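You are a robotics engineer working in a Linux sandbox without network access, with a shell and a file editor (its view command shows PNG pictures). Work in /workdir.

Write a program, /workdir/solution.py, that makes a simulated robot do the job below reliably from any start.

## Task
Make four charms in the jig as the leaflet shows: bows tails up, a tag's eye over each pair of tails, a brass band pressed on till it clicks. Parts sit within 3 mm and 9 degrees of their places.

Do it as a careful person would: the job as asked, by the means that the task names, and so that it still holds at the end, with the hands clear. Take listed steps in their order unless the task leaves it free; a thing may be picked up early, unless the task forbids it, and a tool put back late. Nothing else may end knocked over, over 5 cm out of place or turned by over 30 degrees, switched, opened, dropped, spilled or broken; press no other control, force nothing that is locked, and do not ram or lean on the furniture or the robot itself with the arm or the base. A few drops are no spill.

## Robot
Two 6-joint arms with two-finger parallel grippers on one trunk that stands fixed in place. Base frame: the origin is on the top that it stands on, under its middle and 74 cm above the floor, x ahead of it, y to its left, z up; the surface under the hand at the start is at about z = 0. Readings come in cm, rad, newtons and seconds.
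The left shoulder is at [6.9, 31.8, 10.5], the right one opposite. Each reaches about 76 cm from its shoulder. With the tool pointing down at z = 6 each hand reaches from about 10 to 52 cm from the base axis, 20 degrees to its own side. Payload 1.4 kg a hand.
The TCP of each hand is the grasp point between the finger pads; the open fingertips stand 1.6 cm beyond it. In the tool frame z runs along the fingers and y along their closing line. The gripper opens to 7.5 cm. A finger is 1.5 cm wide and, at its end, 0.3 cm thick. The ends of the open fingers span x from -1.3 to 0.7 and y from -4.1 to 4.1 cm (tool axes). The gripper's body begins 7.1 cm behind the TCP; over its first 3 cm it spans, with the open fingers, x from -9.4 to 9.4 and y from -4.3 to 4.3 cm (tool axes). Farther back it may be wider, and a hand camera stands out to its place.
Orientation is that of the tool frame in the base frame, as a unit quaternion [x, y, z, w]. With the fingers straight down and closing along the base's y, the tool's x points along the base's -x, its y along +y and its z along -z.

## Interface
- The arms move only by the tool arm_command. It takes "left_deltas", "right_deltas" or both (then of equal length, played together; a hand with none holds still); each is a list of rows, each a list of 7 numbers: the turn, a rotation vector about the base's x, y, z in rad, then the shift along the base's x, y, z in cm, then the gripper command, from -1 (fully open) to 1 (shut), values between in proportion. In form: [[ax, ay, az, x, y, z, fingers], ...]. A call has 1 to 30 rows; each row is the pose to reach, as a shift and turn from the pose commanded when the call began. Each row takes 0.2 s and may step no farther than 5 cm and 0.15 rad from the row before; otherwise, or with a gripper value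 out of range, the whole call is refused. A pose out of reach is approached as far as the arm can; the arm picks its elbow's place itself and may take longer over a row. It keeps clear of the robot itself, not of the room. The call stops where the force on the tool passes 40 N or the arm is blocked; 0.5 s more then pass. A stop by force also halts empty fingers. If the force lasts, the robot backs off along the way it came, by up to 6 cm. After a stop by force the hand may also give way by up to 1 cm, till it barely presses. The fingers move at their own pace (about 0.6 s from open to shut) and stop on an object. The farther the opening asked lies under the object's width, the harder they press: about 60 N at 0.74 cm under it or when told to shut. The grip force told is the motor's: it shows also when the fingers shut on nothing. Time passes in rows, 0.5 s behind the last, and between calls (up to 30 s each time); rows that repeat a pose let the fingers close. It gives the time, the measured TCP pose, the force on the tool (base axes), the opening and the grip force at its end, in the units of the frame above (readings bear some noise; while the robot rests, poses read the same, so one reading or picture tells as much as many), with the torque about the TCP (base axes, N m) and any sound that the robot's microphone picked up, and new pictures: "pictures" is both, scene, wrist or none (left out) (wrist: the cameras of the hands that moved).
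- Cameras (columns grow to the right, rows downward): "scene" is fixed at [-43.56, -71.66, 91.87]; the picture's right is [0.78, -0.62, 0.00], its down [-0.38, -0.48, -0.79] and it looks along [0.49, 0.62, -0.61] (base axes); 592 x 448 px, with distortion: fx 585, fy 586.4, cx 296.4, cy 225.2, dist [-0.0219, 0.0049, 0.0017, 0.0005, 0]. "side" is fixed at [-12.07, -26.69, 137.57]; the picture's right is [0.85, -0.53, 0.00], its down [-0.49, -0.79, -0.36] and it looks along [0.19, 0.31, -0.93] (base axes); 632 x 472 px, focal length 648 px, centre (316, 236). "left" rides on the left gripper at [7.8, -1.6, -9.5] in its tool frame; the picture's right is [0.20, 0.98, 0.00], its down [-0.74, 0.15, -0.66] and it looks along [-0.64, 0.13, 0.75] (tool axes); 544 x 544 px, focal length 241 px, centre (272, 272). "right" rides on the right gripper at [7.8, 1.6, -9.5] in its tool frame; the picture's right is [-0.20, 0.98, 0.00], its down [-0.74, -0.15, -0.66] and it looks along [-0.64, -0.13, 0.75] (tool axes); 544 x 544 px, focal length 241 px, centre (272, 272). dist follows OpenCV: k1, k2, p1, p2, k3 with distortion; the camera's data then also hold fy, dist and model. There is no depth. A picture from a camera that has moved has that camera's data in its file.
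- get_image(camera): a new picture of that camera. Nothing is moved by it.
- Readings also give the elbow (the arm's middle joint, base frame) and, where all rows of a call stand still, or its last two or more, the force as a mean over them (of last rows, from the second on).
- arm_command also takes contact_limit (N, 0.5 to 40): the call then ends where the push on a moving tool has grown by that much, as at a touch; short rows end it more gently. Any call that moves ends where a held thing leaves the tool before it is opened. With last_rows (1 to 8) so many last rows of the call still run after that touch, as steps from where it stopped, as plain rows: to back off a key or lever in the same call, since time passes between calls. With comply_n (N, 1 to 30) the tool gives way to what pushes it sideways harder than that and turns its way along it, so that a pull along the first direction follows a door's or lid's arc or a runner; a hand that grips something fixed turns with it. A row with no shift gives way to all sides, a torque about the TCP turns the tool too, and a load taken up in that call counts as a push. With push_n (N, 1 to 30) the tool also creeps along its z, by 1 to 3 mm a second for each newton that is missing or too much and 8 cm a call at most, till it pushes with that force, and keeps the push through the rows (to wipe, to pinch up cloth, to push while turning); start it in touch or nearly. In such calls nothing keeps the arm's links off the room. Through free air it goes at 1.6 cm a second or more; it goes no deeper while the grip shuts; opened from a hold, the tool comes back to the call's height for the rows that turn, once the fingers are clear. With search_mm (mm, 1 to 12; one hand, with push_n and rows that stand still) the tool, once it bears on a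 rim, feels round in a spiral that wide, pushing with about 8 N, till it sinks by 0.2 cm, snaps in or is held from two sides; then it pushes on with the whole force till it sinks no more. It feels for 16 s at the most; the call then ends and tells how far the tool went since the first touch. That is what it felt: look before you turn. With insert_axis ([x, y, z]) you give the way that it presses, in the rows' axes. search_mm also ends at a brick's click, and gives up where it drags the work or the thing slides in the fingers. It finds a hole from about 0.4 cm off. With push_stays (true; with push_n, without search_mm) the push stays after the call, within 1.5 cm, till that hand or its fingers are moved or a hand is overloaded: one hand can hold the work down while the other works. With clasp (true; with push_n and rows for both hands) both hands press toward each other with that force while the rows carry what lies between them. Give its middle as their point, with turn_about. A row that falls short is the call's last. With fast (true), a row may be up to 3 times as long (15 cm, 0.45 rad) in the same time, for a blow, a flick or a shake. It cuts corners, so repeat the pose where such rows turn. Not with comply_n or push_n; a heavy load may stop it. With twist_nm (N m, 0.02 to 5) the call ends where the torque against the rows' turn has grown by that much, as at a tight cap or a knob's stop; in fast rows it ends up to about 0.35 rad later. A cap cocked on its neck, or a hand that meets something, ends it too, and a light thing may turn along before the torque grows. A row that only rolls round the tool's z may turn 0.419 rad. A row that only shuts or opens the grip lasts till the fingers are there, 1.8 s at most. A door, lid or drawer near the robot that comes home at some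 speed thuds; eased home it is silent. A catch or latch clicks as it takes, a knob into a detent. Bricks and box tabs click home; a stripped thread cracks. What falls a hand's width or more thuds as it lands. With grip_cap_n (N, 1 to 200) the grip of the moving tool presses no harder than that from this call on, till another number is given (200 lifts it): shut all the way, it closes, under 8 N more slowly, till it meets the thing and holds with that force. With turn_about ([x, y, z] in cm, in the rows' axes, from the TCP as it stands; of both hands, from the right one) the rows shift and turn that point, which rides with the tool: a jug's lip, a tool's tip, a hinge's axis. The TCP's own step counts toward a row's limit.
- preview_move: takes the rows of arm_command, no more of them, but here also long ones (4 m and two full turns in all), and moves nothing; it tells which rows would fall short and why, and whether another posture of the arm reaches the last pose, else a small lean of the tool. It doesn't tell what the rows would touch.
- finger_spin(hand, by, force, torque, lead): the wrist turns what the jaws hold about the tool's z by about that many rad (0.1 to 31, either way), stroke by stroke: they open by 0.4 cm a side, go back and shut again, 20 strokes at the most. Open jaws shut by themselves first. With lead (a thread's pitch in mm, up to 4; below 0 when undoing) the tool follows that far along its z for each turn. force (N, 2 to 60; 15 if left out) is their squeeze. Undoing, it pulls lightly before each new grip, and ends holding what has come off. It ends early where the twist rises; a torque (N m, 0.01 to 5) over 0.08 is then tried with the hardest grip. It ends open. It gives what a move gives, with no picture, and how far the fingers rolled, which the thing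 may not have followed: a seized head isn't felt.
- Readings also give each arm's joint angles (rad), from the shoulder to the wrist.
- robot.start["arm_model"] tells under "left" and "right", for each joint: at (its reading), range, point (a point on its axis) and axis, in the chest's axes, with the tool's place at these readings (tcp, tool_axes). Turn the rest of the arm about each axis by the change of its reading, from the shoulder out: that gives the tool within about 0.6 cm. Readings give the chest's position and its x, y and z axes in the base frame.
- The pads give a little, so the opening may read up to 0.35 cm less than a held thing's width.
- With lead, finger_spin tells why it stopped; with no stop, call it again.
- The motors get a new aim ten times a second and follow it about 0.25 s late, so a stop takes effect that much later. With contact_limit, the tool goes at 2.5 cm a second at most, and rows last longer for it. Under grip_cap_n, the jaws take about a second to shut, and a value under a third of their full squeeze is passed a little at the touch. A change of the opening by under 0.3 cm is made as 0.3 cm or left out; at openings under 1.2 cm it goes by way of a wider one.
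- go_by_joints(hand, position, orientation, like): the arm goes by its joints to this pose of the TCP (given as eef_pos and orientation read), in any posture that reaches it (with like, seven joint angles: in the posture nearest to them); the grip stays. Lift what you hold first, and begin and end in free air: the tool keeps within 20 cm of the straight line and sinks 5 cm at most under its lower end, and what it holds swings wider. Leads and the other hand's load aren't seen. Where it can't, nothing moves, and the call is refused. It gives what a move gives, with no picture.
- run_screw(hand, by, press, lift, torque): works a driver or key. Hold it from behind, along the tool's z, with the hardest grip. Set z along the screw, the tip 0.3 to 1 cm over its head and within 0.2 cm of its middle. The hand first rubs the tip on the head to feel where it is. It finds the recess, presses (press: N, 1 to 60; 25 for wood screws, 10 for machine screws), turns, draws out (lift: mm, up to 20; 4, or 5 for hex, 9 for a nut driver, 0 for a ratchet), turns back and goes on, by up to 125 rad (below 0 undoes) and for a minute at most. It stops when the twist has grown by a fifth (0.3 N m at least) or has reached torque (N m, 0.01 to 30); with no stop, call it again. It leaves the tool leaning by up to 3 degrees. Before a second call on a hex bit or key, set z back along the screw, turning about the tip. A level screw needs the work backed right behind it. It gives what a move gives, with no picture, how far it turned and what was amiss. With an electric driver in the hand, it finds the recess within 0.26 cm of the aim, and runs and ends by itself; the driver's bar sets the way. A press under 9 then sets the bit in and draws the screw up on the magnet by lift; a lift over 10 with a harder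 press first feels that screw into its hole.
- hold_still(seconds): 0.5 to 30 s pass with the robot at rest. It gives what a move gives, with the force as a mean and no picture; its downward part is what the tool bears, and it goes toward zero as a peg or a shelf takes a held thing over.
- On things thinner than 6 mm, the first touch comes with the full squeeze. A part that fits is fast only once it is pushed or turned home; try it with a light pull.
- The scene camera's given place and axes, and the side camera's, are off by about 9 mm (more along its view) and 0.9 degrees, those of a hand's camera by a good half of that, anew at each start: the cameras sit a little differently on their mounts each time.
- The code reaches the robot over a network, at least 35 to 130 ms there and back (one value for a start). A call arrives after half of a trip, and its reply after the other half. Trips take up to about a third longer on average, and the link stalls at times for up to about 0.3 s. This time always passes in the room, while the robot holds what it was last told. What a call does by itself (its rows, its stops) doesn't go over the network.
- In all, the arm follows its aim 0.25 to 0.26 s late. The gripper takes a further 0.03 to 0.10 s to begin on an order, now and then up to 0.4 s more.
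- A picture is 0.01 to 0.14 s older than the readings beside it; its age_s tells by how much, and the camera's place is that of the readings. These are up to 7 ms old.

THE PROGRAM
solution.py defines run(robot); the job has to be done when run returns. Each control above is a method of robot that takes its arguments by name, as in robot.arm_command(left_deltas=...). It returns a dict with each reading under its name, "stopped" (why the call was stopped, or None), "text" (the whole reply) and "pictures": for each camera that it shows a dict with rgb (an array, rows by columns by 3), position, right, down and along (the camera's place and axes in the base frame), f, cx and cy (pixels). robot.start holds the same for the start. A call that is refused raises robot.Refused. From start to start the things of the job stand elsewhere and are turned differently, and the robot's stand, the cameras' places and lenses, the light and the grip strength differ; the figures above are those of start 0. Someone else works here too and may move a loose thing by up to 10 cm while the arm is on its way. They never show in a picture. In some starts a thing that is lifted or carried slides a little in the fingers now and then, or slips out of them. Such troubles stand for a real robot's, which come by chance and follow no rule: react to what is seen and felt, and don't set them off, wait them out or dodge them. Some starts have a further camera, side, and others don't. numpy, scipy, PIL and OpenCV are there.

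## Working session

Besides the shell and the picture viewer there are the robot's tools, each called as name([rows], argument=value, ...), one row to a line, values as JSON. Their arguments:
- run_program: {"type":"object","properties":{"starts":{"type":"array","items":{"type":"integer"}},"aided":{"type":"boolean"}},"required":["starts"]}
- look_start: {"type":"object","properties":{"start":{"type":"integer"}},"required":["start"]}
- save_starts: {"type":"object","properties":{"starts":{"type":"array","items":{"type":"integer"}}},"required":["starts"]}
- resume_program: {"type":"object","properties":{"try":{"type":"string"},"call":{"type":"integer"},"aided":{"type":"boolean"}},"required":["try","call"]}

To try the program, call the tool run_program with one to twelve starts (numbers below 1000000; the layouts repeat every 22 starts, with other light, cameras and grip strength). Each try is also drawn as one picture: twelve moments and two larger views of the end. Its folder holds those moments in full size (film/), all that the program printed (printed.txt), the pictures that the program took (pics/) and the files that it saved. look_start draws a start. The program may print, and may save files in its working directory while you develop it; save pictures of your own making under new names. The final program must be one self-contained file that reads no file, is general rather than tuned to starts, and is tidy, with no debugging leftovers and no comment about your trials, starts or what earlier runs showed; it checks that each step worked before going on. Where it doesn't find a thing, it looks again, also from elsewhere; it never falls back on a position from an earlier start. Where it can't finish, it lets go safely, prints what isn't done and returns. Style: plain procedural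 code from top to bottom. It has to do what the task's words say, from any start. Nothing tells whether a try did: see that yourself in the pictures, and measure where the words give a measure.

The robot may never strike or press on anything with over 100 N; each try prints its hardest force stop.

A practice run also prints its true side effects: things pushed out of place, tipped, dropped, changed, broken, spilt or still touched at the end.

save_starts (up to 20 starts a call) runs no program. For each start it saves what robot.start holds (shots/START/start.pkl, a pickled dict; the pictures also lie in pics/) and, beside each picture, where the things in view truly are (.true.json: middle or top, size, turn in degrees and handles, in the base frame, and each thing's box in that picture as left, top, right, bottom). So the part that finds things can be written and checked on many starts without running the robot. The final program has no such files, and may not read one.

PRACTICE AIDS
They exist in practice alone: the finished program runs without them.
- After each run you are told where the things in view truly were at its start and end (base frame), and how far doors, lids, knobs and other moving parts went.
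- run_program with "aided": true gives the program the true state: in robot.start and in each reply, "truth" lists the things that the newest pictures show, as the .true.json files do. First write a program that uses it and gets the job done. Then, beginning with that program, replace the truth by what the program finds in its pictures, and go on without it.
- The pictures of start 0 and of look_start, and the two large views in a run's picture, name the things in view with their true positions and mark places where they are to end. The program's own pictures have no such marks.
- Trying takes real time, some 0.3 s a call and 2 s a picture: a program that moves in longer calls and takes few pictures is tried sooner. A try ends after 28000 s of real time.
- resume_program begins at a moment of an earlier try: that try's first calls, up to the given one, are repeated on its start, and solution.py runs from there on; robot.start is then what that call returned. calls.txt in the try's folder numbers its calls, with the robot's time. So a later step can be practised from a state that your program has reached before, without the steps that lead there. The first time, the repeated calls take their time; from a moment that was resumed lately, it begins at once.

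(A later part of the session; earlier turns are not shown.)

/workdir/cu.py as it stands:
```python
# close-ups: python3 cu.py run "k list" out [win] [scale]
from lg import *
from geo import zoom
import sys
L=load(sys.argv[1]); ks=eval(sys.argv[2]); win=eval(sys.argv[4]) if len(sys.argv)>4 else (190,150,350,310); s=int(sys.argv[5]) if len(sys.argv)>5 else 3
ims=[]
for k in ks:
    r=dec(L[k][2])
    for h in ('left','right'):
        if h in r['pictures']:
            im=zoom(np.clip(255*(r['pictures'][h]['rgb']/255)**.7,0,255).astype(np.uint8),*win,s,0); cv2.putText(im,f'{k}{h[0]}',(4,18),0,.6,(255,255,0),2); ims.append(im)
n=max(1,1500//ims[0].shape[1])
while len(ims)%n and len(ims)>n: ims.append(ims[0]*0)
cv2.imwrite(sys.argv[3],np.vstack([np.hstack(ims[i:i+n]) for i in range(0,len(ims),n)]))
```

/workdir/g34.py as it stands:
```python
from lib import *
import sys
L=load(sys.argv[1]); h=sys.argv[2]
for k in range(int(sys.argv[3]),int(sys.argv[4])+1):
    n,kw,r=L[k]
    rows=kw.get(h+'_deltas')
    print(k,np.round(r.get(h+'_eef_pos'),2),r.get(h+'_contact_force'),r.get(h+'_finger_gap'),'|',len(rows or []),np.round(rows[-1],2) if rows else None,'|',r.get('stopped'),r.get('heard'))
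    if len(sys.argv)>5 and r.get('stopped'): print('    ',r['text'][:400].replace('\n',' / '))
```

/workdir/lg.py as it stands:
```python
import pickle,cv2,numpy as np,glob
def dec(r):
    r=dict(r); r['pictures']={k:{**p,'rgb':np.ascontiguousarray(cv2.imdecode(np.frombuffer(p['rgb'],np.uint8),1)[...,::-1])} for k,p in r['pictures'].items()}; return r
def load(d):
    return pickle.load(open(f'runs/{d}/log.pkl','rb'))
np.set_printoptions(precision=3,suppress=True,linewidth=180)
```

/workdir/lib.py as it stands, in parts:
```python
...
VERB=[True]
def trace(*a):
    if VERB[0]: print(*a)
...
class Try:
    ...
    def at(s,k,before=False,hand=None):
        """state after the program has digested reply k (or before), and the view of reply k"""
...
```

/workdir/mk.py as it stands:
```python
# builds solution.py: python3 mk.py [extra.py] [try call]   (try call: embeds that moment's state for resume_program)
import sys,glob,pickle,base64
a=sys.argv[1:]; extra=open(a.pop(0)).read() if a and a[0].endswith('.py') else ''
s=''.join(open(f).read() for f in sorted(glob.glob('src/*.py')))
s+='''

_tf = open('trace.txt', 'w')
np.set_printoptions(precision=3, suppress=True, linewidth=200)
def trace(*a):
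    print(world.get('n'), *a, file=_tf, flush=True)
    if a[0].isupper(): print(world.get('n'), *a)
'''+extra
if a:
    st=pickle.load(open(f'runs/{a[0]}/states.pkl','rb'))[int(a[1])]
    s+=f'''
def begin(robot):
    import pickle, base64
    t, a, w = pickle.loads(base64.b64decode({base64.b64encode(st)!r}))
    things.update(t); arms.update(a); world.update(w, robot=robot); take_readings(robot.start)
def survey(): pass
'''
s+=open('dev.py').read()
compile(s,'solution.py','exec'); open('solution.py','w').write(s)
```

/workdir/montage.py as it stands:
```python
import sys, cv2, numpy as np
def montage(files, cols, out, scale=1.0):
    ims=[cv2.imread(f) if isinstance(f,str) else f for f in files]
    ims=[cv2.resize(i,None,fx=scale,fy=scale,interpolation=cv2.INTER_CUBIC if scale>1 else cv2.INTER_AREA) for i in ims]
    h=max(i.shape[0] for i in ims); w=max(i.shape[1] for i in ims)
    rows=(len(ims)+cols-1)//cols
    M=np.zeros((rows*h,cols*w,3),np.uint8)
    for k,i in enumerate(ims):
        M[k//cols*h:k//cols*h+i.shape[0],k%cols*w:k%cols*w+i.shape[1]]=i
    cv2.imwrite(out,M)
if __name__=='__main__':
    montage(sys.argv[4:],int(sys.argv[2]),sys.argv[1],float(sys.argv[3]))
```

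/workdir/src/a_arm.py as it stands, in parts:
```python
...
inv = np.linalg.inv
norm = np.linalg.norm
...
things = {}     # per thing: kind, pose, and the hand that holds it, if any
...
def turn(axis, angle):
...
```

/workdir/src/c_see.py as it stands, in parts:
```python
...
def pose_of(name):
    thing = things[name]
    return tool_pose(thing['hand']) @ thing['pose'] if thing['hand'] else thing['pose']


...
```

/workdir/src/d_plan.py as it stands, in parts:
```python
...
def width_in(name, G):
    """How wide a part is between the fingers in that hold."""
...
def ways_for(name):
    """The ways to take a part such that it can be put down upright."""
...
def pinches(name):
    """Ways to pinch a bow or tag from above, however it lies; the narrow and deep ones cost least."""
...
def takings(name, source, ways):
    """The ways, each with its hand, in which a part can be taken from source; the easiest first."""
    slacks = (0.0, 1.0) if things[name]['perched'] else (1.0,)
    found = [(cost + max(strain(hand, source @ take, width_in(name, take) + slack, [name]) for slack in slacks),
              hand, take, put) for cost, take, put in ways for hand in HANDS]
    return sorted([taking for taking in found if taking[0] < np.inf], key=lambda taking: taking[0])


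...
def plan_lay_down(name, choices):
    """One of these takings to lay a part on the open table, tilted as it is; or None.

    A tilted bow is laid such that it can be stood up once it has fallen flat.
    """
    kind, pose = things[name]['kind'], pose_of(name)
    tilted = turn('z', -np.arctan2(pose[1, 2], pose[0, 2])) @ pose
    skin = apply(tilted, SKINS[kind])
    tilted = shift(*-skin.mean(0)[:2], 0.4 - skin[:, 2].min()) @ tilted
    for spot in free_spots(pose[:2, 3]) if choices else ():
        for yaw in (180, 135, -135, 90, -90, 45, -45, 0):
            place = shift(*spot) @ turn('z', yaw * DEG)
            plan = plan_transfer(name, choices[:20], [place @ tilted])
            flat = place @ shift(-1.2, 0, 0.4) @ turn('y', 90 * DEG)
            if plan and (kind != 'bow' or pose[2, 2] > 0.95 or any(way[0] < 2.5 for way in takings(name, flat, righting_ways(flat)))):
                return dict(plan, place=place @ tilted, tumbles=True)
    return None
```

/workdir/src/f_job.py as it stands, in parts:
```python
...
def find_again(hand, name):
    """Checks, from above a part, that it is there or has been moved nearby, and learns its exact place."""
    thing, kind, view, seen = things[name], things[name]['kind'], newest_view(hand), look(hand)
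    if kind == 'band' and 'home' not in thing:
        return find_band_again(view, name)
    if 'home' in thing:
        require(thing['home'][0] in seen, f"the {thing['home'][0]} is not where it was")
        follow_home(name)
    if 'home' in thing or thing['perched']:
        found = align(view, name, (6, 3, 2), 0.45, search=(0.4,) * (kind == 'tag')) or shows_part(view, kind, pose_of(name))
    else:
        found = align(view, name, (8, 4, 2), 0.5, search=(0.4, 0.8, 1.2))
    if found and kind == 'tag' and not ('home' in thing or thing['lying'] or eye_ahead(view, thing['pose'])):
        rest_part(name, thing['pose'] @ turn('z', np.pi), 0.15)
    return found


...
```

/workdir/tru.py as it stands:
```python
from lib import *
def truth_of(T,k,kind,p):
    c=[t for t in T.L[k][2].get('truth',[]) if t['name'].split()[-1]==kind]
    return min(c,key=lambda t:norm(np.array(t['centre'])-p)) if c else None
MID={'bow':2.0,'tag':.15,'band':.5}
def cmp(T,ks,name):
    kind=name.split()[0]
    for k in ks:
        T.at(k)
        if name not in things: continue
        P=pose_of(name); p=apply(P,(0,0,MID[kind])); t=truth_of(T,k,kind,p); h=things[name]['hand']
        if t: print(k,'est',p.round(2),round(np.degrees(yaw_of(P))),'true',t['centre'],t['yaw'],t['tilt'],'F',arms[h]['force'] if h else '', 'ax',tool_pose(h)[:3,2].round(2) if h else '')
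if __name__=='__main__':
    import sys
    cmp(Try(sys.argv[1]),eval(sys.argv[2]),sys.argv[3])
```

run_program(starts=[3,5,9,10,11,16], aided=true)

```text
start 3: the program ran to its end; ended at 1089 s after 612 calls; force stops 0; side effects: none; picture: runs/027_start3/film.png
truly, at the start (base frame, cm): stiff-tailed bow middle [13.7, 6.8, 2.8], turned -122.0 degrees; blank tag middle [17.1, -37.3, 2.0], turned 0.0 degrees; stiff-tailed bow middle [9.8, 0.7, 2.8], turned -122.0 degrees; blank tag middle [17.2, -41.7, 2.0], turned 0.0 degrees; stiff-tailed bow middle [19.1, 3.4, 2.8], turned -122.0 degrees; blank tag middle [17.2, -46.1, 2.0], turned 0.0 degrees; stiff-tailed bow middle [15.2, -2.7, 2.8], turned -122.0 degrees; blank tag middle [17.2, -50.5, 2.0], turned 0.0 degrees; brass crimp band middle [33.5, -54.0, 0.5], turned -3.0 degrees; brass crimp band middle [16.1, -12.9, 0.5], turned -177.0 degrees; brass crimp band middle [33.7, -43.6, 0.5], turned -175.0 degrees; brass crimp band middle [32.4, -22.6, 0.5], turned 178.0 degrees; tag rest middle [20.2, -43.8, 0.9], turned -90.0 degrees; red cord cone middle [63.6, 27.0, 8.4], turned -90.0 degrees; bow holder middle [14.5, 2.0, 0.8], turned -122.0 degrees; leaflet middle [49.7, -9.2, 13.3], turned -102.0 degrees
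truly, at the end (base frame, cm): stiff-tailed bow middle [26.9, -11.6, 2.8], turned 90.0 degrees; blank tag middle [17.1, -37.3, 2.0], turned 0.0 degrees; stiff-tailed bow middle [9.8, 0.7, 2.8], turned -122.0 degrees; blank tag middle [21.7, 12.4, 0.9], turned 76.0 degrees; stiff-tailed bow middle [26.9, -18.2, 2.8], turned 90.0 degrees; blank tag middle [25.0, -11.7, 2.8], turned 0.0 degrees; stiff-tailed bow middle [23.6, -16.7, 1.2], turned 90.0 degrees; blank tag middle [17.2, -50.5, 2.0], turned 0.0 degrees; brass crimp band middle [33.5, -54.0, 0.5], turned -3.0 degrees; brass crimp band middle [16.1, -12.9, 0.5], turned -177.0 degrees; brass crimp band middle [33.7, -43.6, 0.5], turned -175.0 degrees; brass crimp band middle [32.4, -22.6, 0.5], turned 178.0 degrees; tag rest middle [20.2, -43.8, 0.9], turned -90.0 degrees; bow holder middle [14.5, 2.0, 0.8], turned -122.0 degrees; red cord cone middle [63.6, 27.0, 8.4], turned -90.0 degrees
20 DROP bow 1 [ 27.654 -11.669  10.197]
20 TROUBLE bow 1 the arm was stopped
67 DROP tag 6 [ 27.157 -10.807  10.71 ]
67 TROUBLE tag 1 the arm was stopped
94 RELAY tag 18
113 RELAY tag 19
126 TROUBLE tag 1 the tag is not where it was
169 DROP bow 4 [ 25.603 -16.569  10.266]
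169 TROUBLE bow 2 the arm was stopped
219 RELAY tag 22
240 RELAY tag 23
261 RELAY tag 24
280 RELAY tag 25
293 TROUBLE tag 2 the tag is not where it was
325 RELAY tag 28
345 RELAY tag 29
364 RELAY tag 30
386 RELAY tag 31
408 RELAY tag 32
427 RELAY tag 33
445 RELAY tag 34
465 RELAY tag 35
485 RELAY tag 36
504 RELAY tag 37
523 RELAY tag 38
543 RELAY tag 39
564 RELAY tag 40
582 RELAY tag 41
600 RELAY tag 42
Charm 3 has no tag: the tag is not where it was.
Not done: the tag of charm 3.
calls 613 real 3529 cpu 144

start 5: the program ran to its end; ended at 811 s after 445 calls; force stops 0; side effects: none; picture: runs/027_start5/film.png
truly, at the start (base frame, cm): stiff-tailed bow middle [24.5, 36.1, 2.8], turned -65.0 degrees; blank tag middle [22.7, -18.8, 2.0], turned -21.0 degrees; stiff-tailed bow middle [27.5, 29.6, 2.8], turned -65.0 degrees; blank tag middle [21.1, -22.9, 2.0], turned -21.0 degrees; stiff-tailed bow middle [30.3, 38.8, 2.8], turned -65.0 degrees; blank tag middle [19.6, -27.0, 2.0], turned -21.0 degrees; stiff-tailed bow middle [33.3, 32.2, 2.8], turned -65.0 degrees; blank tag middle [18.0, -31.1, 2.0], turned -21.0 degrees; brass crimp band middle [51.5, -23.9, 0.5], turned 145.0 degrees; brass crimp band middle [36.9, -24.6, 0.5], turned 9.0 degrees; bow holder middle [28.9, 34.2, 0.8], turned -65.0 degrees; tag rest middle [23.2, -26.0, 0.9], turned -111.0 degrees; leaflet middle [52.3, 6.4, 13.3], turned -98.0 degrees; box of crimp bands middle [63.6, -39.0, 4.0], turned -96.0 degrees; red cord cone middle [63.6, 47.0, 8.4], turned -90.0 degrees
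truly, at the end (base frame, cm): stiff-tailed bow middle [26.9, 1.7, 2.8], turned 89.0 degrees; blank tag middle [22.7, -18.8, 2.0], turned -21.0 degrees; stiff-tailed bow middle [27.4, 29.6, 2.8], turned -65.0 degrees; blank tag middle [32.5, 5.3, 0.9], turned 76.0 degrees; stiff-tailed bow middle [26.9, 8.3, 2.8], turned -90.0 degrees; blank tag middle [25.0, 8.3, 2.8], turned 0.0 degrees; stiff-tailed bow middle [33.3, 32.2, 2.8], turned -65.0 degrees; blank tag middle [18.0, -31.1, 2.0], turned -21.0 degrees; brass crimp band middle [34.3, 10.1, 0.5], turned -177.0 degrees; bow holder middle [28.9, 34.2, 0.8], turned -65.0 degrees; tag rest middle [23.2, -26.0, 0.9], turned -111.0 degrees
22 DROP bow 3 [25.391  8.923 10.264]
22 TROUBLE bow 1 the arm was stopped
55 RELAY bow 17
72 RELAY bow 18
96 BLOCKED bow 18 0 [ 0.065 -0.036  0.655] -0.0 -0.0
102 BLOCKED bow 18 0 [ 0.016 -0.032  0.686] -0.0 -0.0
123 DROP tag 7 [27.108  7.727 10.913]
123 TROUBLE tag 1 the arm was stopped
181 DROP bow 1 [26.117  0.143 10.821]
181 TROUBLE bow 2 the arm was stopped
212 RELAY bow 20
233 RELAY bow 21
274 DROP tag 6 [25.073  1.826 10.686]
274 TROUBLE tag 2 the arm was stopped
304 RELAY tag 22
315 TROUBLE tag 2 the tag is not where it was
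343 RELAY tag 24
365 RELAY tag 25
376 TROUBLE tag 2 the tag is not where it was
399 TROUBLE tag 2 the tag is not where it was
420 TROUBLE tag 2 the tag is not where it was
443 TROUBLE tag 2 the tag is not where it was
Charm 3 has no tag: the tag is not where it was.
Not done: the tag of charm 3.
calls 446 real 2359 cpu 86

start 9: the program ran to its end; ended at 470 s after 266 calls; force stops 0; side effects: none; picture: runs/027_start9/film.png
truly, at the start (base frame, cm): stiff-tailed bow middle [18.4, 44.8, 2.8], turned -56.0 degrees; blank tag middle [12.6, -8.6, 2.0], turned 3.0 degrees; stiff-tailed bow middle [22.4, 38.8, 2.8], turned -56.0 degrees; blank tag middle [12.8, -13.0, 2.0], turned 3.0 degrees; stiff-tailed bow middle [23.7, 48.3, 2.8], turned -56.0 degrees; blank tag middle [13.1, -17.4, 2.0], turned 3.0 degrees; stiff-tailed bow middle [27.7, 42.4, 2.8], turned -56.0 degrees; blank tag middle [13.3, -21.8, 2.0], turned 3.0 degrees; brass crimp band middle [5.1, -14.2, 0.5], turned 91.0 degrees; brass crimp band middle [11.8, 16.1, 0.5], turned 12.0 degrees; brass crimp band middle [29.4, 16.6, 0.5], turned -149.0 degrees; brass crimp band middle [36.5, -23.0, 0.5], turned 30.0 degrees; bow holder middle [23.0, 43.6, 0.8], turned -56.0 degrees; box of crimp bands middle [58.6, -29.0, 4.0], turned -96.0 degrees; leaflet middle [44.1, 2.7, 13.3], turned -97.0 degrees; tag rest middle [16.0, -15.0, 0.9], turned -87.0 degrees
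truly, at the end (base frame, cm): stiff-tailed bow middle [18.4, 44.8, 2.8], turned -56.0 degrees; blank tag middle [19.9, 15.7, 1.0], turned -88.0 degrees; stiff-tailed bow middle [21.9, 11.7, 2.8], turned -90.0 degrees; blank tag middle [20.0, 18.3, 2.8], turned 0.0 degrees; stiff-tailed bow middle [19.7, 9.3, 2.8], turned -91.0 degrees; blank tag middle [17.9, 14.1, 1.2], turned 4.0 degrees; stiff-tailed bow middle [21.9, 18.3, 2.8], turned -90.0 degrees; blank tag middle [20.0, 11.7, 2.8], turned 0.0 degrees; brass crimp band middle [5.1, -14.2, 0.5], turned 91.0 degrees; brass crimp band middle [11.8, 16.1, 0.5], turned 12.0 degrees; brass crimp band middle [29.4, 16.6, 0.5], turned -149.0 degrees; brass crimp band middle [36.5, -23.0, 0.5], turned 30.0 degrees; bow holder middle [23.0, 43.5, 0.8], turned -56.0 degrees; tag rest middle [16.0, -15.0, 0.9], turned -87.0 degrees; dish middle [22.1, -86.0, 1.3], turned 0.0 degrees
22 DROP bow 4 [22.697 15.651 10.648]
22 TROUBLE bow 1 the arm was stopped
75 DROP tag 5 [19.642 17.195 10.388]
75 TROUBLE tag 1 the arm was stopped
105 TROUBLE tag 1 the fingers missed the tag
159 DROP bow 3 [19.199  9.655 10.748]
159 TROUBLE bow 2 the arm was stopped
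215 DROP tag 7 [17.361 14.375 10.596]
215 TROUBLE tag 2 the arm was stopped
calls 267 real 1394 cpu 36

start 10: the program ran to its end; ended at 393 s after 241 calls; force stops 0; side effects: none; picture: runs/027_start10/film.png
truly, at the start (base frame, cm): stiff-tailed bow middle [7.6, 59.5, 2.8], turned -68.0 degrees; blank tag middle [10.4, 1.4, 2.0], turned 2.0 degrees; stiff-tailed bow middle [10.3, 52.8, 2.8], turned -68.0 degrees; blank tag middle [10.5, -3.0, 2.0], turned 2.0 degrees; stiff-tailed bow middle [13.5, 61.9, 2.8], turned -68.0 degrees; blank tag middle [10.7, -7.4, 2.0], turned 2.0 degrees; stiff-tailed bow middle [16.2, 55.2, 2.8], turned -68.0 degrees; blank tag middle [10.8, -11.8, 2.0], turned 2.0 degrees; brass crimp band middle [26.5, -18.7, 0.5], turned 49.0 degrees; brass crimp band middle [28.6, 4.3, 0.5], turned 0.0 degrees; brass crimp band middle [22.2, 7.7, 0.5], turned -84.0 degrees; brass crimp band middle [18.8, -20.6, 0.5], turned -126.0 degrees; leaflet middle [45.3, 18.9, 13.3], turned -86.0 degrees; box of crimp bands middle [53.6, -19.0, 4.0], turned -96.0 degrees; bow holder middle [11.9, 57.3, 0.8], turned -68.0 degrees; tag rest middle [13.6, -5.1, 0.9], turned -88.0 degrees
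truly, at the end (base frame, cm): stiff-tailed bow middle [7.6, 59.5, 2.8], turned -68.0 degrees; blank tag middle [15.0, 28.3, 2.8], turned 0.0 degrees; stiff-tailed bow middle [16.9, 21.7, 2.8], turned -90.0 degrees; blank tag middle [10.5, -3.0, 2.0], turned 2.0 degrees; stiff-tailed bow middle [13.6, 61.8, 2.8], turned -68.0 degrees; blank tag middle [12.4, 17.6, 1.0], turned 16.0 degrees; stiff-tailed bow middle [16.9, 28.3, 2.8], turned 90.0 degrees; blank tag middle [15.0, 21.7, 2.8], turned 0.0 degrees; brass crimp band middle [26.5, -18.7, 0.5], turned 49.0 degrees; brass crimp band middle [28.6, 4.3, 0.5], turned 0.0 degrees; brass crimp band middle [22.2, 7.7, 0.5], turned -84.0 degrees; brass crimp band middle [18.8, -20.6, 0.5], turned -126.0 degrees; bow holder middle [11.9, 57.3, 0.8], turned -68.0 degrees; dish middle [17.1, -76.0, 1.3], turned 0.0 degrees; tape measure middle [3.6, -77.2, 0.9], turned -90.0 degrees
23 DROP bow 12 [16.592 26.894 10.58 ]
23 TROUBLE bow 1 the arm was stopped
52 RELAY bow 17
72 RELAY bow 18
87 SLID -29.630510155085712 -0.75
90 BLOCKED bow 18 0.3 [-0.09  -0.04   0.628] -0.0 -0.0
92 SLID 22.747204009320193 1.1102230246251565e-16
132 DROP bow 10 [17.225 23.155 10.525]
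132 TROUBLE bow 2 the arm was stopped
162 RELAY bow 20
197 DROP tag 3 [13.949 19.49  10.344]
197 TROUBLE tag 2 the arm was stopped
calls 242 real 1261 cpu 38

start 11: the program ran to its end; ended at 464 s after 270 calls; force stops 0; side effects: none; picture: runs/027_start11/film.png
truly, at the start (base frame, cm): stiff-tailed bow middle [12.8, 8.8, 2.8], turned -61.0 degrees; blank tag middle [29.9, -38.0, 2.0], turned 1.0 degrees; stiff-tailed bow middle [16.3, 2.6, 2.8], turned -61.0 degrees; blank tag middle [30.0, -42.4, 2.0], turned 1.0 degrees; stiff-tailed bow middle [18.4, 12.0, 2.8], turned -61.0 degrees; blank tag middle [30.1, -46.8, 2.0], turned 1.0 degrees; stiff-tailed bow middle [21.9, 5.7, 2.8], turned -61.0 degrees; blank tag middle [30.3, -51.2, 2.0], turned 1.0 degrees; brass crimp band middle [36.2, -31.3, 0.5], turned 132.0 degrees; brass crimp band middle [14.2, -9.8, 0.5], turned 106.0 degrees; brass crimp band middle [33.3, -26.5, 0.5], turned 125.0 degrees; brass crimp band middle [28.9, -24.7, 1.3], turned 66.0 degrees; leaflet middle [51.7, -7.1, 13.3], turned -98.0 degrees; red cord cone middle [63.6, 27.0, 8.4], turned -90.0 degrees; tag rest middle [33.1, -44.5, 0.9], turned -89.0 degrees; bow holder middle [17.4, 7.3, 0.8], turned -61.0 degrees
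truly, at the end (base frame, cm): stiff-tailed bow middle [12.8, 8.8, 2.8], turned -61.0 degrees; blank tag middle [24.8, -7.2, 1.0], turned 86.0 degrees; stiff-tailed bow middle [26.9, -18.3, 2.8], turned -90.0 degrees; blank tag middle [25.0, -11.7, 2.8], turned 0.0 degrees; stiff-tailed bow middle [18.4, 12.0, 2.8], turned -61.0 degrees; blank tag middle [25.0, -18.4, 2.8], turned 1.0 degrees; stiff-tailed bow middle [26.9, -11.7, 2.8], turned -90.0 degrees; blank tag middle [30.3, -51.2, 2.0], turned 1.0 degrees; brass crimp band middle [36.2, -31.3, 0.5], turned 132.0 degrees; brass crimp band middle [14.2, -9.8, 0.5], turned 106.0 degrees; brass crimp band middle [33.3, -26.5, 0.5], turned 125.0 degrees; brass crimp band middle [32.8, -16.9, 0.5], turned 84.0 degrees; tag rest middle [33.1, -44.5, 0.9], turned -89.0 degrees; bow holder middle [17.4, 7.3, 0.8], turned -61.0 degrees; red cord cone middle [63.6, 27.0, 8.4], turned -90.0 degrees
18 RELAY band 13
37 DROP bow 4 [ 24.844 -10.088  10.212]
37 TROUBLE bow 1 the arm was stopped
85 DROP tag 5 [ 26.287 -11.898  10.75 ]
85 TROUBLE tag 1 the arm was stopped
134 DROP bow 2 [ 22.336 -17.229  10.209]
134 TROUBLE bow 2 the arm was stopped
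163 RELAY bow 19
181 RELAY bow 21
204 BLOCKED bow 21 0.3 [0.046 0.008 0.685] 0.0 0.0
224 DROP tag 7 [ 21.846 -18.193  10.541]
224 TROUBLE tag 2 the arm was stopped
247 REPLAN tag 22
calls 271 real 1436 cpu 51

start 16: the program ran to its end; ended at 454 s after 273 calls; force stops 0; side effects: none; picture: runs/027_start16/film.png
truly, at the start (base frame, cm): stiff-tailed bow middle [12.4, 19.6, 2.8], turned -127.0 degrees; blank tag middle [19.1, -39.7, 2.0], turned -7.0 degrees; stiff-tailed bow middle [8.1, 13.8, 2.8], turned -127.0 degrees; blank tag middle [18.6, -44.1, 2.0], turned -7.0 degrees; stiff-tailed bow middle [17.5, 15.7, 2.8], turned -127.0 degrees; blank tag middle [18.0, -48.4, 2.0], turned -7.0 degrees; stiff-tailed bow middle [13.2, 10.0, 2.8], turned -127.0 degrees; blank tag middle [17.5, -52.8, 2.0], turned -7.0 degrees; brass crimp band middle [28.6, -18.8, 1.3], turned -165.0 degrees; brass crimp band middle [33.8, -42.8, 0.5], turned 34.0 degrees; brass crimp band middle [34.6, -50.5, 0.5], turned -27.0 degrees; brass crimp band middle [34.7, -23.3, 0.5], turned 178.0 degrees; leaflet middle [52.2, -26.8, 13.3], turned -99.0 degrees; red cord cone middle [63.6, 27.0, 8.4], turned -90.0 degrees; tag rest middle [21.3, -46.6, 0.9], turned -97.0 degrees; bow holder middle [12.8, 14.8, 0.8], turned -127.0 degrees
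truly, at the end (base frame, cm): stiff-tailed bow middle [12.4, 19.6, 2.8], turned -127.0 degrees; blank tag middle [19.1, -39.7, 2.0], turned -7.0 degrees; stiff-tailed bow middle [24.3, -16.0, 1.6], turned -83.0 degrees; blank tag middle [24.7, -14.8, 1.0], turned 77.0 degrees; stiff-tailed bow middle [26.9, -18.4, 2.8], turned 90.0 degrees; blank tag middle [25.0, -11.7, 2.8], turned 0.0 degrees; stiff-tailed bow middle [26.9, -11.7, 2.8], turned 90.0 degrees; blank tag middle [25.0, -18.4, 2.8], turned 0.0 degrees; brass crimp band middle [33.8, -42.8, 0.5], turned 34.0 degrees; brass crimp band middle [34.6, -50.5, 0.5], turned -27.0 degrees; tag rest middle [21.3, -46.6, 0.9], turned -97.0 degrees; bow holder middle [12.8, 14.8, 0.8], turned -127.0 degrees; red cord cone middle [63.6, 27.0, 8.4], turned -90.0 degrees
17 RELAY band 13
34 DROP bow 4 [ 24.458 -11.661  10.257]
34 TROUBLE bow 1 the arm was stopped
61 RELAY bow 17
96 DROP tag 6 [ 23.494 -11.063  10.666]
96 TROUBLE tag 1 the arm was stopped
121 TROUBLE tag 1 the fingers missed the tag
175 DROP bow 2 [ 26.705 -15.278  10.321]
175 TROUBLE bow 2 the arm was stopped
224 DROP tag 8 [ 22.255 -19.821  10.631]
224 TROUBLE tag 2 the arm was stopped
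247 REPLAN tag 22
calls 274 real 1345 cpu 40
```

```bash
cd /workdir && cat > g36.py <<'E'
# for each stray in the states given (run:k), the best takings
from lib import *
import sys,time
VERB[0]=False
def strays(): return [n for n in things if things[n]['kind'] in('bow','tag') and 'home' not in things[n] and not things[n]['hand']]
for a in sys.argv[1:]:
    T=Try(a); seen=set()
    ks=sorted({int(l.split()[0]) for l in open(f'runs/{a}/trace.txt') if l.split()[1]=='plan'})
    for k in ks:
        T.at(k)
        for n in strays():
            P=pose_of(n); key=(things[n]['kind'],*np.round(P[:2,3]/2))
            if key in seen or not things[n]['perched']: continue
            seen.add(key); rel=inv(pose_of('jig'))@P; t0=time.time()
            w=takings(n,P,ways_for(n)); p=takings(n,P,pinches(n))
            print(a[4:],k,n,'lying' if things[n]['lying'] else 'level',rel[:3,3].round(1),'yaw',round(np.degrees(np.arctan2(rel[1,0],rel[0,0]))),'z',rel[:3,2].round(1),'| ways',len(w),w and round(w[0][0],1),'pinches',len(p),p and (round(p[0][0],1),round(width_in(n,p[0][2]),1)),round(time.time()-t0,1),'s')
E
(python3 g36.py 027_start3 027_start5 027_start9 > v/o1.txt 2>&1 & python3 g36.py 027_start10 027_start11 027_start16 > v/o2.txt 2>&1; wait); cat v/o1.txt v/o2.txt | sed 's/np.float64//g' | cut -c1-200 | head -50; python3 g33.py 027_start3 027_start5 2>&1 | sed 's/np.float64//g' | cut -c1-170 | head -14
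```

```text
start3 39 bow 17 level [2.8 3.6 1.7] yaw 1 z [-0. -0.  1.] | ways 169 0.1 pinches 880 ((0.6), 0.4) 8.3 s
start3 86 tag 18 lying [2.9 6.2 1.4] yaw 1 z [0.  0.9 0.4] | ways 0 [] pinches 102 ((2.1), (0.9)) 3.8 s
start3 191 bow 21 lying [ 0.8 -1.6  1.2] yaw 34 z [-1. -0. -0.] | ways 0 [] pinches 0 [] 1.5 s
start5 45 bow 17 lying [0.5 4.1 1.1] yaw -178 z [-0.7  0.   0.7] | ways 0 [] pinches 91 ((2.8), (1.5)) 4.3 s
start5 145 tag 19 level [ 7. -1.  0.] yaw 124 z [-0. -0.  1.] | ways 27 1.1 pinches 114 ((5.4), (2.0)) 1.9 s
start5 204 bow 20 lying [ 3.5 -5.   1.6] yaw 173 z [ 0.8  0.4 -0.4] | ways 0 [] pinches 19 ((2.3), (0.5)) 1.9 s
start5 296 tag 22 lying [ 0.3 -0.8  1.8] yaw 67 z [-0.5  0.   0.9] | ways 0 [] pinches 26 ((4.2), (1.7)) 2.7 s
start9 44 bow 17 level [3.  1.2 1.7] yaw -179 z [0. 0. 1.] | ways 161 0.1 pinches 846 ((0.6), 0.4) 7.6 s
start9 98 tag 18 lying [0.1 2.8 2.5] yaw -22 z [0.3 0.1 1. ] | ways 0 [] pinches 38 ((3.8), (2.4)) 2.4 s
start9 129 tag 19 level [0.1 0.7 0.8] yaw 91 z [ 0. -0.  1.] | ways 0 [] pinches 0 [] 1.0 s
start10 45 bow 17 lying [2.7 2.4 2.2] yaw 179 z [ 0.9  0.1 -0.5] | ways 0 [] pinches 83 ((1.6), (0.7)) 1.8 s
start10 154 bow 20 lying [ 2.  -1.9  1.5] yaw -2 z [-0.  -0.3  1. ] | ways 132 0.2 pinches 465 ((0.7), (0.4)) 6.4 s
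start10 218 tag 21 level [-2.5 -7.4  0.8] yaw 16 z [-0. -0.  1.] | ways 0 [] pinches 1 ((6.9), (2.1)) 1.7 s
start11 55 bow 17 level [0.2 5.5 0.9] yaw 0 z [-0. -0.  1.] | ways 207 0.2 pinches 478 ((0.7), 0.4) 8.2 s
start11 103 tag 18 level [-0.1  7.9  0.9] yaw 86 z [-0. -0.  1.] | ways 0 [] pinches 0 [] 1.1 s
start11 156 bow 19 lying [-2.1 -1.8  3.1] yaw 0 z [-0.   1.   0.2] | ways 15 0.8 pinches 557 ((1.0), (0.6)) 6.1 s
start11 246 tag 22 level [-5.4  1.3  0. ] yaw 92 z [-0. -0.  1.] | ways 10 3.0 pinches 0 [] 1.2 s
start16 52 bow 17 lying [-0.2  3.1  0.9] yaw -179 z [-0. -0.  1.] | ways 202 0.2 pinches 392 ((0.7), (0.4)) 6.4 s
start16 114 tag 19 level [0.1 0.2 0.8] yaw 91 z [-0. -0.  1.] | ways 2 3.9 pinches 0 [] 1.0 s
start16 143 tag 20 level [-0.2  0.2  0.8] yaw 77 z [ 0. -0.  1.] | ways 0 [] pinches 0 [] 0.9 s
start16 246 tag 22 level [-6.6 -5.6  0. ] yaw 67 z [ 0. -0.  1.] | ways 9 2.4 pinches 10 ((6.2), (2.5)) 1.2 s
start3 39 3 P bow True 0.82 / 0.57 [ 27.6 -11.3   3.7] 0 | true bow [27.6, -11.4, 3.7] 0 dz 0.0 [(0.48), (0.82), (0.82)] 
start3 86 4 P tag False 0.77 / 0.56 [27.8 -8.6  1.6] 69 | true tag [27.7, -8.6, 1.7] 60 dz -0.09 [(0.56), (0.49), (0.77)] 
start3 104 4 - tag True 0.81 / 0.56 [35.  -7.6  0.8] 90 | true tag [34.9, -7.6, 0.9] 90 dz -0.05 [(0.81)] 
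start3 125 3 - tag True 0.74 / 0.53 [34.1 -0.3  0.8] 90 | true tag [33.9, -0.3, 0.9] 90 dz -0.05 [(0.74)] 
start3 187 2 P bow True 0.7 / 0.56 [ 23.7 -16.5   1.2] 90 | true bow [23.6, -16.7, 1.2] 90 dz -0.02 [(0.7), (0.72)] 
start3 191 3 - tag True 0.83 / 0.54 [34.  -0.2  0.8] 90 | true tag [33.9, -0.3, 0.9] 90 dz -0.05 [(0.83)] 
start3 231 3 - tag True 0.73 / 0.51 [37.3  2.5  0.8] 90 | true tag [37.0, 2.7, 0.9] 90 dz -0.05 [(0.73)] 
start3 252 4 - tag True 0.8 / 0.54 [32.   2.5  0.8] 90 | true tag [31.8, 2.6, 0.9] 90 dz -0.05 [(0.8)] 
start3 272 4 - tag True 0.74 / 0.53 [27.5  5.2  0.8] 90 | true tag [27.2, 5.1, 0.9] 90 dz -0.05 [(0.74)] 
start3 292 4 - tag True 0.78 / 0.54 [32.4  5.3  0.8] 90 | true tag [32.1, 5.2, 0.9] 90 dz -0.05 [(0.78)] 
start3 311 4 P bow True 0.65 / 0.59 [ 23.6 -16.6   1.2] 90 | true bow [23.6, -16.7, 1.2] 90 dz -0.02 [(0.65), (0.67)] 
start3 316 4 - tag True 0.79 / 0.54 [32.4  5.1  0.8] 90 | true tag [32.1, 5.2, 0.9] 90 dz -0.05 [(0.79)] 
start3 336 4 - tag True 0.74 / 0.53 [27.1  5.1  0.8] 90 | true tag [26.9, 5.1, 0.9] 90 dz -0.05 [(0.74)] 
start3 355 4 - tag True 0.76 / 0.53 [32.5  5.3  0.8] 90 | true tag [32.2, 5.3, 0.9] 90 dz -0.05 [(0.76)] 
```

```bash
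cd /workdir && for r in 9:159:190 16:175:205; do IFS=: read s a b <<< "$r"; awk -v a=$a -v b=$b '$1>=a && $1<=b' runs/027_start$s/trace.txt | grep -E "parts red|stray|plan|DROP" | cut -c1-250 | head -8; done; python3 g34.py 027_start16 right 116 122 | cut -c1-200;  python3 cu.py 027_start16 "[117,118,119,120,121,122]" v/a.png "(170,130,370,330)" 2
```

```text
159 DROP bow 3 [19.199  9.655 10.748]
178 parts red [(array([19.5, 14.7,  0.8]), 3), (array([19.5,  9.7,  0.8]), 4), (array([54.6, 59.4,  0. ]), 1)]
182 stray bow 4 True 0.45 [20.241 15.087  1.18 ] [-1.  0.  0.] [np.float64(0.45), np.float64(0.45)]
182 stray tag 4 True 0.72 [19.841 15.537  0.95 ] [0. 0. 1.] [np.float64(0.72), np.float64(0.74)]
186 stray bow 4 True 0.3 [19.23  12.492  1.18 ] [-1.  0.  0.] [np.float64(0.3), np.float64(0.31)]
186 stray tag 4 True 0.38 [19.43  10.342  1.65 ] [0. 1. 0.] [np.float64(0.38), np.float64(0.37)]
186 plan bow 2 2 left 0.32657789789493136 [ 0.  0. -1.] [21.709 11.449  0.778]
175 DROP bow 2 [ 26.705 -15.278  10.321]
188 parts red [(array([ 24.9, -15.6,   0.8]), 4)]
193 stray bow 4 False 0.46 [ 25.025 -15.643   2.31 ] [-0.885 -0.06  -0.462] [np.float64(0.38), np.float64(0.46)]
193 stray tag 4 True 0.58 [ 24.925 -14.343   0.95 ] [0. 0. 1.] [np.float64(0.58), np.float64(0.6)]
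193 plan bow 3 2 right 1.6069137908847346 [-0.342  0.    -0.94 ] [ 27.22  -17.812   0.786]
116 [ 12.39 -48.56  15.9 ] [0.4, 0.4, -0.2] 0.7 | 0 None | None None
117 [ 12.4  -48.55  15.9 ] [0.0, 0.3, -0.3] 0.7 | 0 None | None None
118 [ 12.4  -48.55  15.9 ] [0.2, 0.3, -0.1] 0.7 | 0 None | None None
119 [ 12.4  -48.55  15.9 ] [0.1, 0.0, -1.6] 0.7 | 0 None | None None
120 [ 12.4  -48.55  15.91] [0.1, 0.8, -0.2] 0.7 | 0 None | None None
121 [ 12.4  -48.55  15.91] [0.0, -0.2, -0.3] 0.7 | 0 None | None None
122 [ 12.4  -48.55  15.91] [0.0, -0.2, -0.3] 0.7 | 0 None | None None
```

View /workdir/v/a.png

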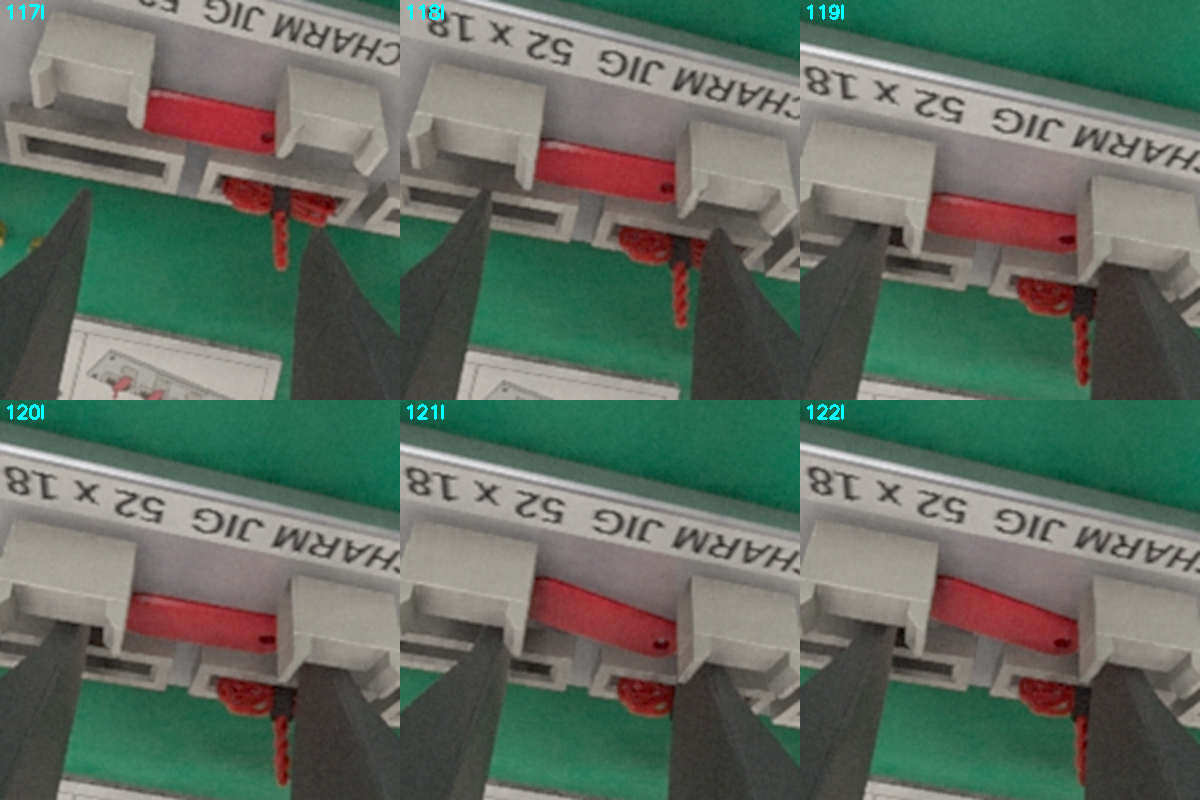

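```bash
cd /workdir && python3 - <<'E'
def sub(f,a,b):
    s=open(f).read(); assert s.count(a)==1,(f,a,s.count(a)); open(f,'w').write(s.replace(a,b))
sub('src/d_plan.py','''    """One of these takings to lay a part on the open table, tilted as it is; or None.

    A tilted bow is laid such that it can be stood up once it has fallen flat.
    """
    kind, pose = things[name]['kind'], pose_of(name)
    tilted = turn('z', -np.arctan2(pose[1, 2], pose[0, 2])) @ pose
''','''    """One of these takings to lay a tilted part on the open table, where it falls flat; or None.

    A tag is tipped toward its face, and a bow is laid such that it can then be stood up.
    """
    kind, pose = things[name]['kind'], pose_of(name)
    tip = min(norm(pose[:2, 2]), 0.45) * (kind == 'tag')
    tilted = turn('y', -tip) @ turn('z', -np.arctan2(pose[1, 2], pose[0, 2])) @ pose
''')
sub('src/f_job.py',"    if 'home' in thing or thing['perched']:\n","    if 'home' in thing or thing['perched'] or (kind == 'tag' and thing['lying']):\n")
E
echo "ORDER = [('tag', 1)]" > x4.py; python3 mk.py x4.py 027_start3 104; sed -n 103,106p runs/027_start3/calls.txt;  awk '$1>=103 && $1<=105' runs/027_start3/trace.txt | grep -v align | cut -c1-200
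```

```text
103 181.2 s arm_command
104 182.4 s arm_command
105 187.1 s arm_command
106 188.5 s arm_command
103 travel right [25.668 -3.501 10.5  ] 1
104 stray bow 4 True 0.56 [34.895 -7.951  1.45 ] [0. 0. 1.] [np.float64(0.56)]
104 stray tag 4 True 0.81 [34.945 -7.501  0.85 ] [0. 1. 0.] [np.float64(0.81)]
104 plan tag 19 None right 3.1185417927045167 [ 0. -1. -0.] [35.15  0.    1.25]
104 travel right [34.946 -5.901 10.5  ] 1
```

resume_program(try="027_start3", call=104, aided=true)

```text
start 3: the program ran to its end; ended at 313 s after 80 calls; force stops 0; side effects: none; picture: runs/028_start3/film.png
truly, at the start (base frame, cm): stiff-tailed bow middle [13.7, 6.8, 2.8], turned -122.0 degrees; blank tag middle [17.1, -37.3, 2.0], turned 0.0 degrees; stiff-tailed bow middle [9.8, 0.7, 2.8], turned -122.0 degrees; blank tag middle [17.2, -41.7, 2.0], turned 0.0 degrees; stiff-tailed bow middle [19.1, 3.4, 2.8], turned -122.0 degrees; blank tag middle [17.2, -46.1, 2.0], turned 0.0 degrees; stiff-tailed bow middle [15.2, -2.7, 2.8], turned -122.0 degrees; blank tag middle [17.2, -50.5, 2.0], turned 0.0 degrees; brass crimp band middle [33.5, -54.0, 0.5], turned -3.0 degrees; brass crimp band middle [16.1, -12.9, 0.5], turned -177.0 degrees; brass crimp band middle [33.7, -43.6, 0.5], turned -175.0 degrees; brass crimp band middle [32.4, -22.6, 0.5], turned 178.0 degrees; tag rest middle [20.2, -43.8, 0.9], turned -90.0 degrees; red cord cone middle [63.6, 27.0, 8.4], turned -90.0 degrees; bow holder middle [14.5, 2.0, 0.8], turned -122.0 degrees; leaflet middle [49.7, -9.2, 13.3], turned -102.0 degrees
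truly, at the end (base frame, cm): stiff-tailed bow middle [26.9, -11.7, 2.8], turned 90.0 degrees; blank tag middle [17.1, -37.3, 2.0], turned 0.0 degrees; stiff-tailed bow middle [9.8, 0.7, 2.8], turned -122.0 degrees; blank tag middle [25.0, -11.7, 2.8], turned 0.0 degrees; stiff-tailed bow middle [19.1, 3.4, 2.8], turned -122.0 degrees; blank tag middle [17.2, -46.1, 2.0], turned 0.0 degrees; stiff-tailed bow middle [15.2, -2.7, 2.8], turned -122.0 degrees; blank tag middle [17.2, -50.5, 2.0], turned 0.0 degrees; brass crimp band middle [33.5, -54.0, 0.5], turned -3.0 degrees; brass crimp band middle [16.1, -12.9, 0.5], turned -177.0 degrees; brass crimp band middle [33.7, -43.6, 0.5], turned -175.0 degrees; brass crimp band middle [32.4, -22.6, 0.5], turned 178.0 degrees; tag rest middle [20.2, -43.8, 0.9], turned -90.0 degrees; bow holder middle [14.5, 2.0, 0.8], turned -122.0 degrees; red cord cone middle [63.6, 27.0, 8.4], turned -90.0 degrees
11 TROUBLE tag 1 the fingers missed the tag
17 TROUBLE tag 1 the arm was stopped
44 RELAY tag 20
calls 81 real 402 cpu 15
```

```bash
cd /workdir && grep -v align runs/028_start3/trace.txt | head -42 | cut -c1-170; python3 g34.py 028_start3 right 6 19 | cut -c1-230; python3 cu.py 028_start3 "[3,6,9,10,11,12]" v/a.png "(190,150,350,310)" 2
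```

```text
104 plan tag 19 None right 4.177300592998947 [ 0. -1. -0.] [35.    -0.135  1.165]
104 travel right [34.946 -5.901 10.5  ] 1
2 miss [-4.962  1.839  0.061] [-1.2 -1.2  0.3] ['jig', 'tag 19']
3 miss [-5.03   1.675  0.011] [1.9 3.2 0.6] ['jig', 'tag 19']
4 miss [-5.229  1.484 -0.25 ] [ 0.7  1.1 -0.2] ['jig', 'tag 19']
5 miss [-5.285  1.445 -0.226] [-3.4 -3.5 -1.2] ['jig', 'tag 19']
6 miss [-5.32   1.549  1.29 ] [3.7 3.3 8.5] ['jig', 'tag 19']
7 miss [-5.296  1.542  1.284] [-1.  -1.2  9.9] ['jig', 'tag 19']
8 miss [-5.305  1.547  1.289] [ 1.4  0.4 11.8] ['jig', 'tag 19']
9 miss [-5.314  1.544  1.297] [ 2.   1.4 12.1] ['jig', 'tag 19']
11 TROUBLE tag 1 the fingers missed the tag
14 travel right [ 17.472 -13.617  16.   ] 1
15 travel right [20.339 -9.521 20.   ] 1
16 travel right [ 25.696 -26.527  16.   ] 1
17 TROUBLE tag 1 the arm was stopped
17 travel right [ 29.903 -13.263  13.197] 1
18 travel right [ 22.383 -18.528  16.   ] 1
19 travel right [ 34.186 -37.552  13.197] 2
20 travel right [ 25.319 -35.176  16.   ] 1
21 travel right [ 20.59  -55.271  13.197] 1
22 travel right [ 16.    -47.321  16.   ] 1
23 travel right [  0.933 -58.737  13.197] 1
24 travel right [  2.527 -49.696  16.   ] 1
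25 travel right [ 12.84  -48.794  16.   ] 1
26 travel left [31.056 12.455 12.828] 1
27 travel left [23.041 18.068 15.867] 1
28 travel left [35.546 37.917 12.828] 1
29 travel left [26.095 35.384 15.867] 1
30 parts brass [(array([ 16.2, -12.3,   0. ]), 2), (array([ 32.9, -43.4,   0. ]), 5), (array([ 31.8, -22.4,   0. ]), 6), (array([ 32.6, -53.9,   0. ]), 2)]
30 parts red [(array([34.8, -7.5,  0. ]), 3)]
30 travel right [ 32.822 -18.973  12.5  ] 1
31 travel right [ 34.059 -12.631  10.5  ] 1
32 travel right [29.615 -6.95  10.5  ] 1
33 travel right [25.529 -3.399 10.5  ] 1
34 stray bow 4 True 0.57 [34.898 -7.943  1.45 ] [0. 0. 1.] [np.float64(0.57)]
34 stray tag 4 True 0.81 [34.998 -7.543  0.85 ] [0. 1. 0.] [np.float64(0.81)]
34 plan tag 20 None right 1.9515219349285444 [ 0. -1. -0.] [34.904 -0.096  1.165]
34 travel right [35.04  -5.943 10.5  ] 1
36 miss [ 0.103 -0.173  0.09 ] [0.9 2.1 0.2] ['jig', 'holder', 'tag 20']
37 miss [-0.043 -0.143  0.116] [-2.  -3.8 -0.9] ['jig', 'holder', 'tag 20']
38 miss [-0.119 -0.178 -0.098] [-3.5 -4.3 -0.5] ['jig', 'tag 20']
39 miss [-0.072 -0.128 -0.126] [-4.1 -5.4 -0.1] ['jig', 'tag 20']
6 [29.42 -4.09  3.44] [3.7, 3.3, 8.5] 1.92 | 1 [ 0.   -0.01 -0.    0.15  0.11 -1.8   0.49] | None None
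7 [29.46 -4.16  3.39] [-1.0, -1.2, 9.9] 1.92 | 1 [-0.    0.    0.   -0.06 -0.04 -0.62  0.49] | None None
8 [29.45 -4.15  3.38] [1.4, 0.4, 11.8] 1.92 | 1 [-0.    0.    0.   -0.02 -0.06 -0.27  0.49] | None None
9 [29.44 -4.16  3.39] [2.0, 1.4, 12.1] 1.92 | 1 [-0.    0.   -0.   -0.01 -0.02 -0.12  0.49] | None None
10 [29.47 -4.19  3.36] [0.5, 0.5, 14.4] 1.92 | 1 [-0.    0.   -0.   -0.   -0.01 -0.32  0.49] | None None
11 [28.84 -3.53  3.32] [-0.8, 2.1, 13.7] 0.0 | 2 [ 0. -0.  0.  0.  0.  0.  1.] | None None
12 [29.21 -3.9   3.33] [-0.3, -1.0, 12.6] 1.01 | 2 [ 0.   -0.    0.    0.    0.    0.    0.73] | None None
13 [23.99 -2.82  4.65] [2.4, 2.4, -1.3] 1.0 | 10 [ 0.03 -0.01 -0.49 -5.83  1.35  4.08  0.73] | None None
14 [23.75 -3.14 10.19] [-2.6, -2.6, -2.5] 1.0 | 3 [ 0.02  0.01 -0.    0.04 -0.11  5.72  0.73] | None None
15 [  8.59 -11.15  16.06] [1.8, 1.9, 1.3] 7.5 | 5 [ -0.03  -0.02  -0.12 -15.26  -8.41   5.49  -1.  ] | None None
16 [11.18 -7.34 19.83] [1.0, -0.3, -0.4] 7.5 | 3 [ 0.23 -0.16 -0.    2.76  4.13  4.11 -1.  ] | None None
17 [ 16.97 -22.15  16.39] [0.7, 2.6, 1.7] 7.5 | 7 [ -0.16   0.24  -0.78   5.45 -17.29  -4.11  -1.  ] | None None
18 [ 29.86 -13.44  13.48] [-3.5, -2.3, -2.1] 7.5 | 9 [-0.07  0.16  1.15 13.17  9.05 -3.04 -1.  ] | None None
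19 [ 22.72 -18.55  16.1 ] [2.0, 1.1, 2.0] 7.5 | 4 [ 0.06 -0.08 -0.   -7.42 -5.43  2.78 -1.  ] | None None
```

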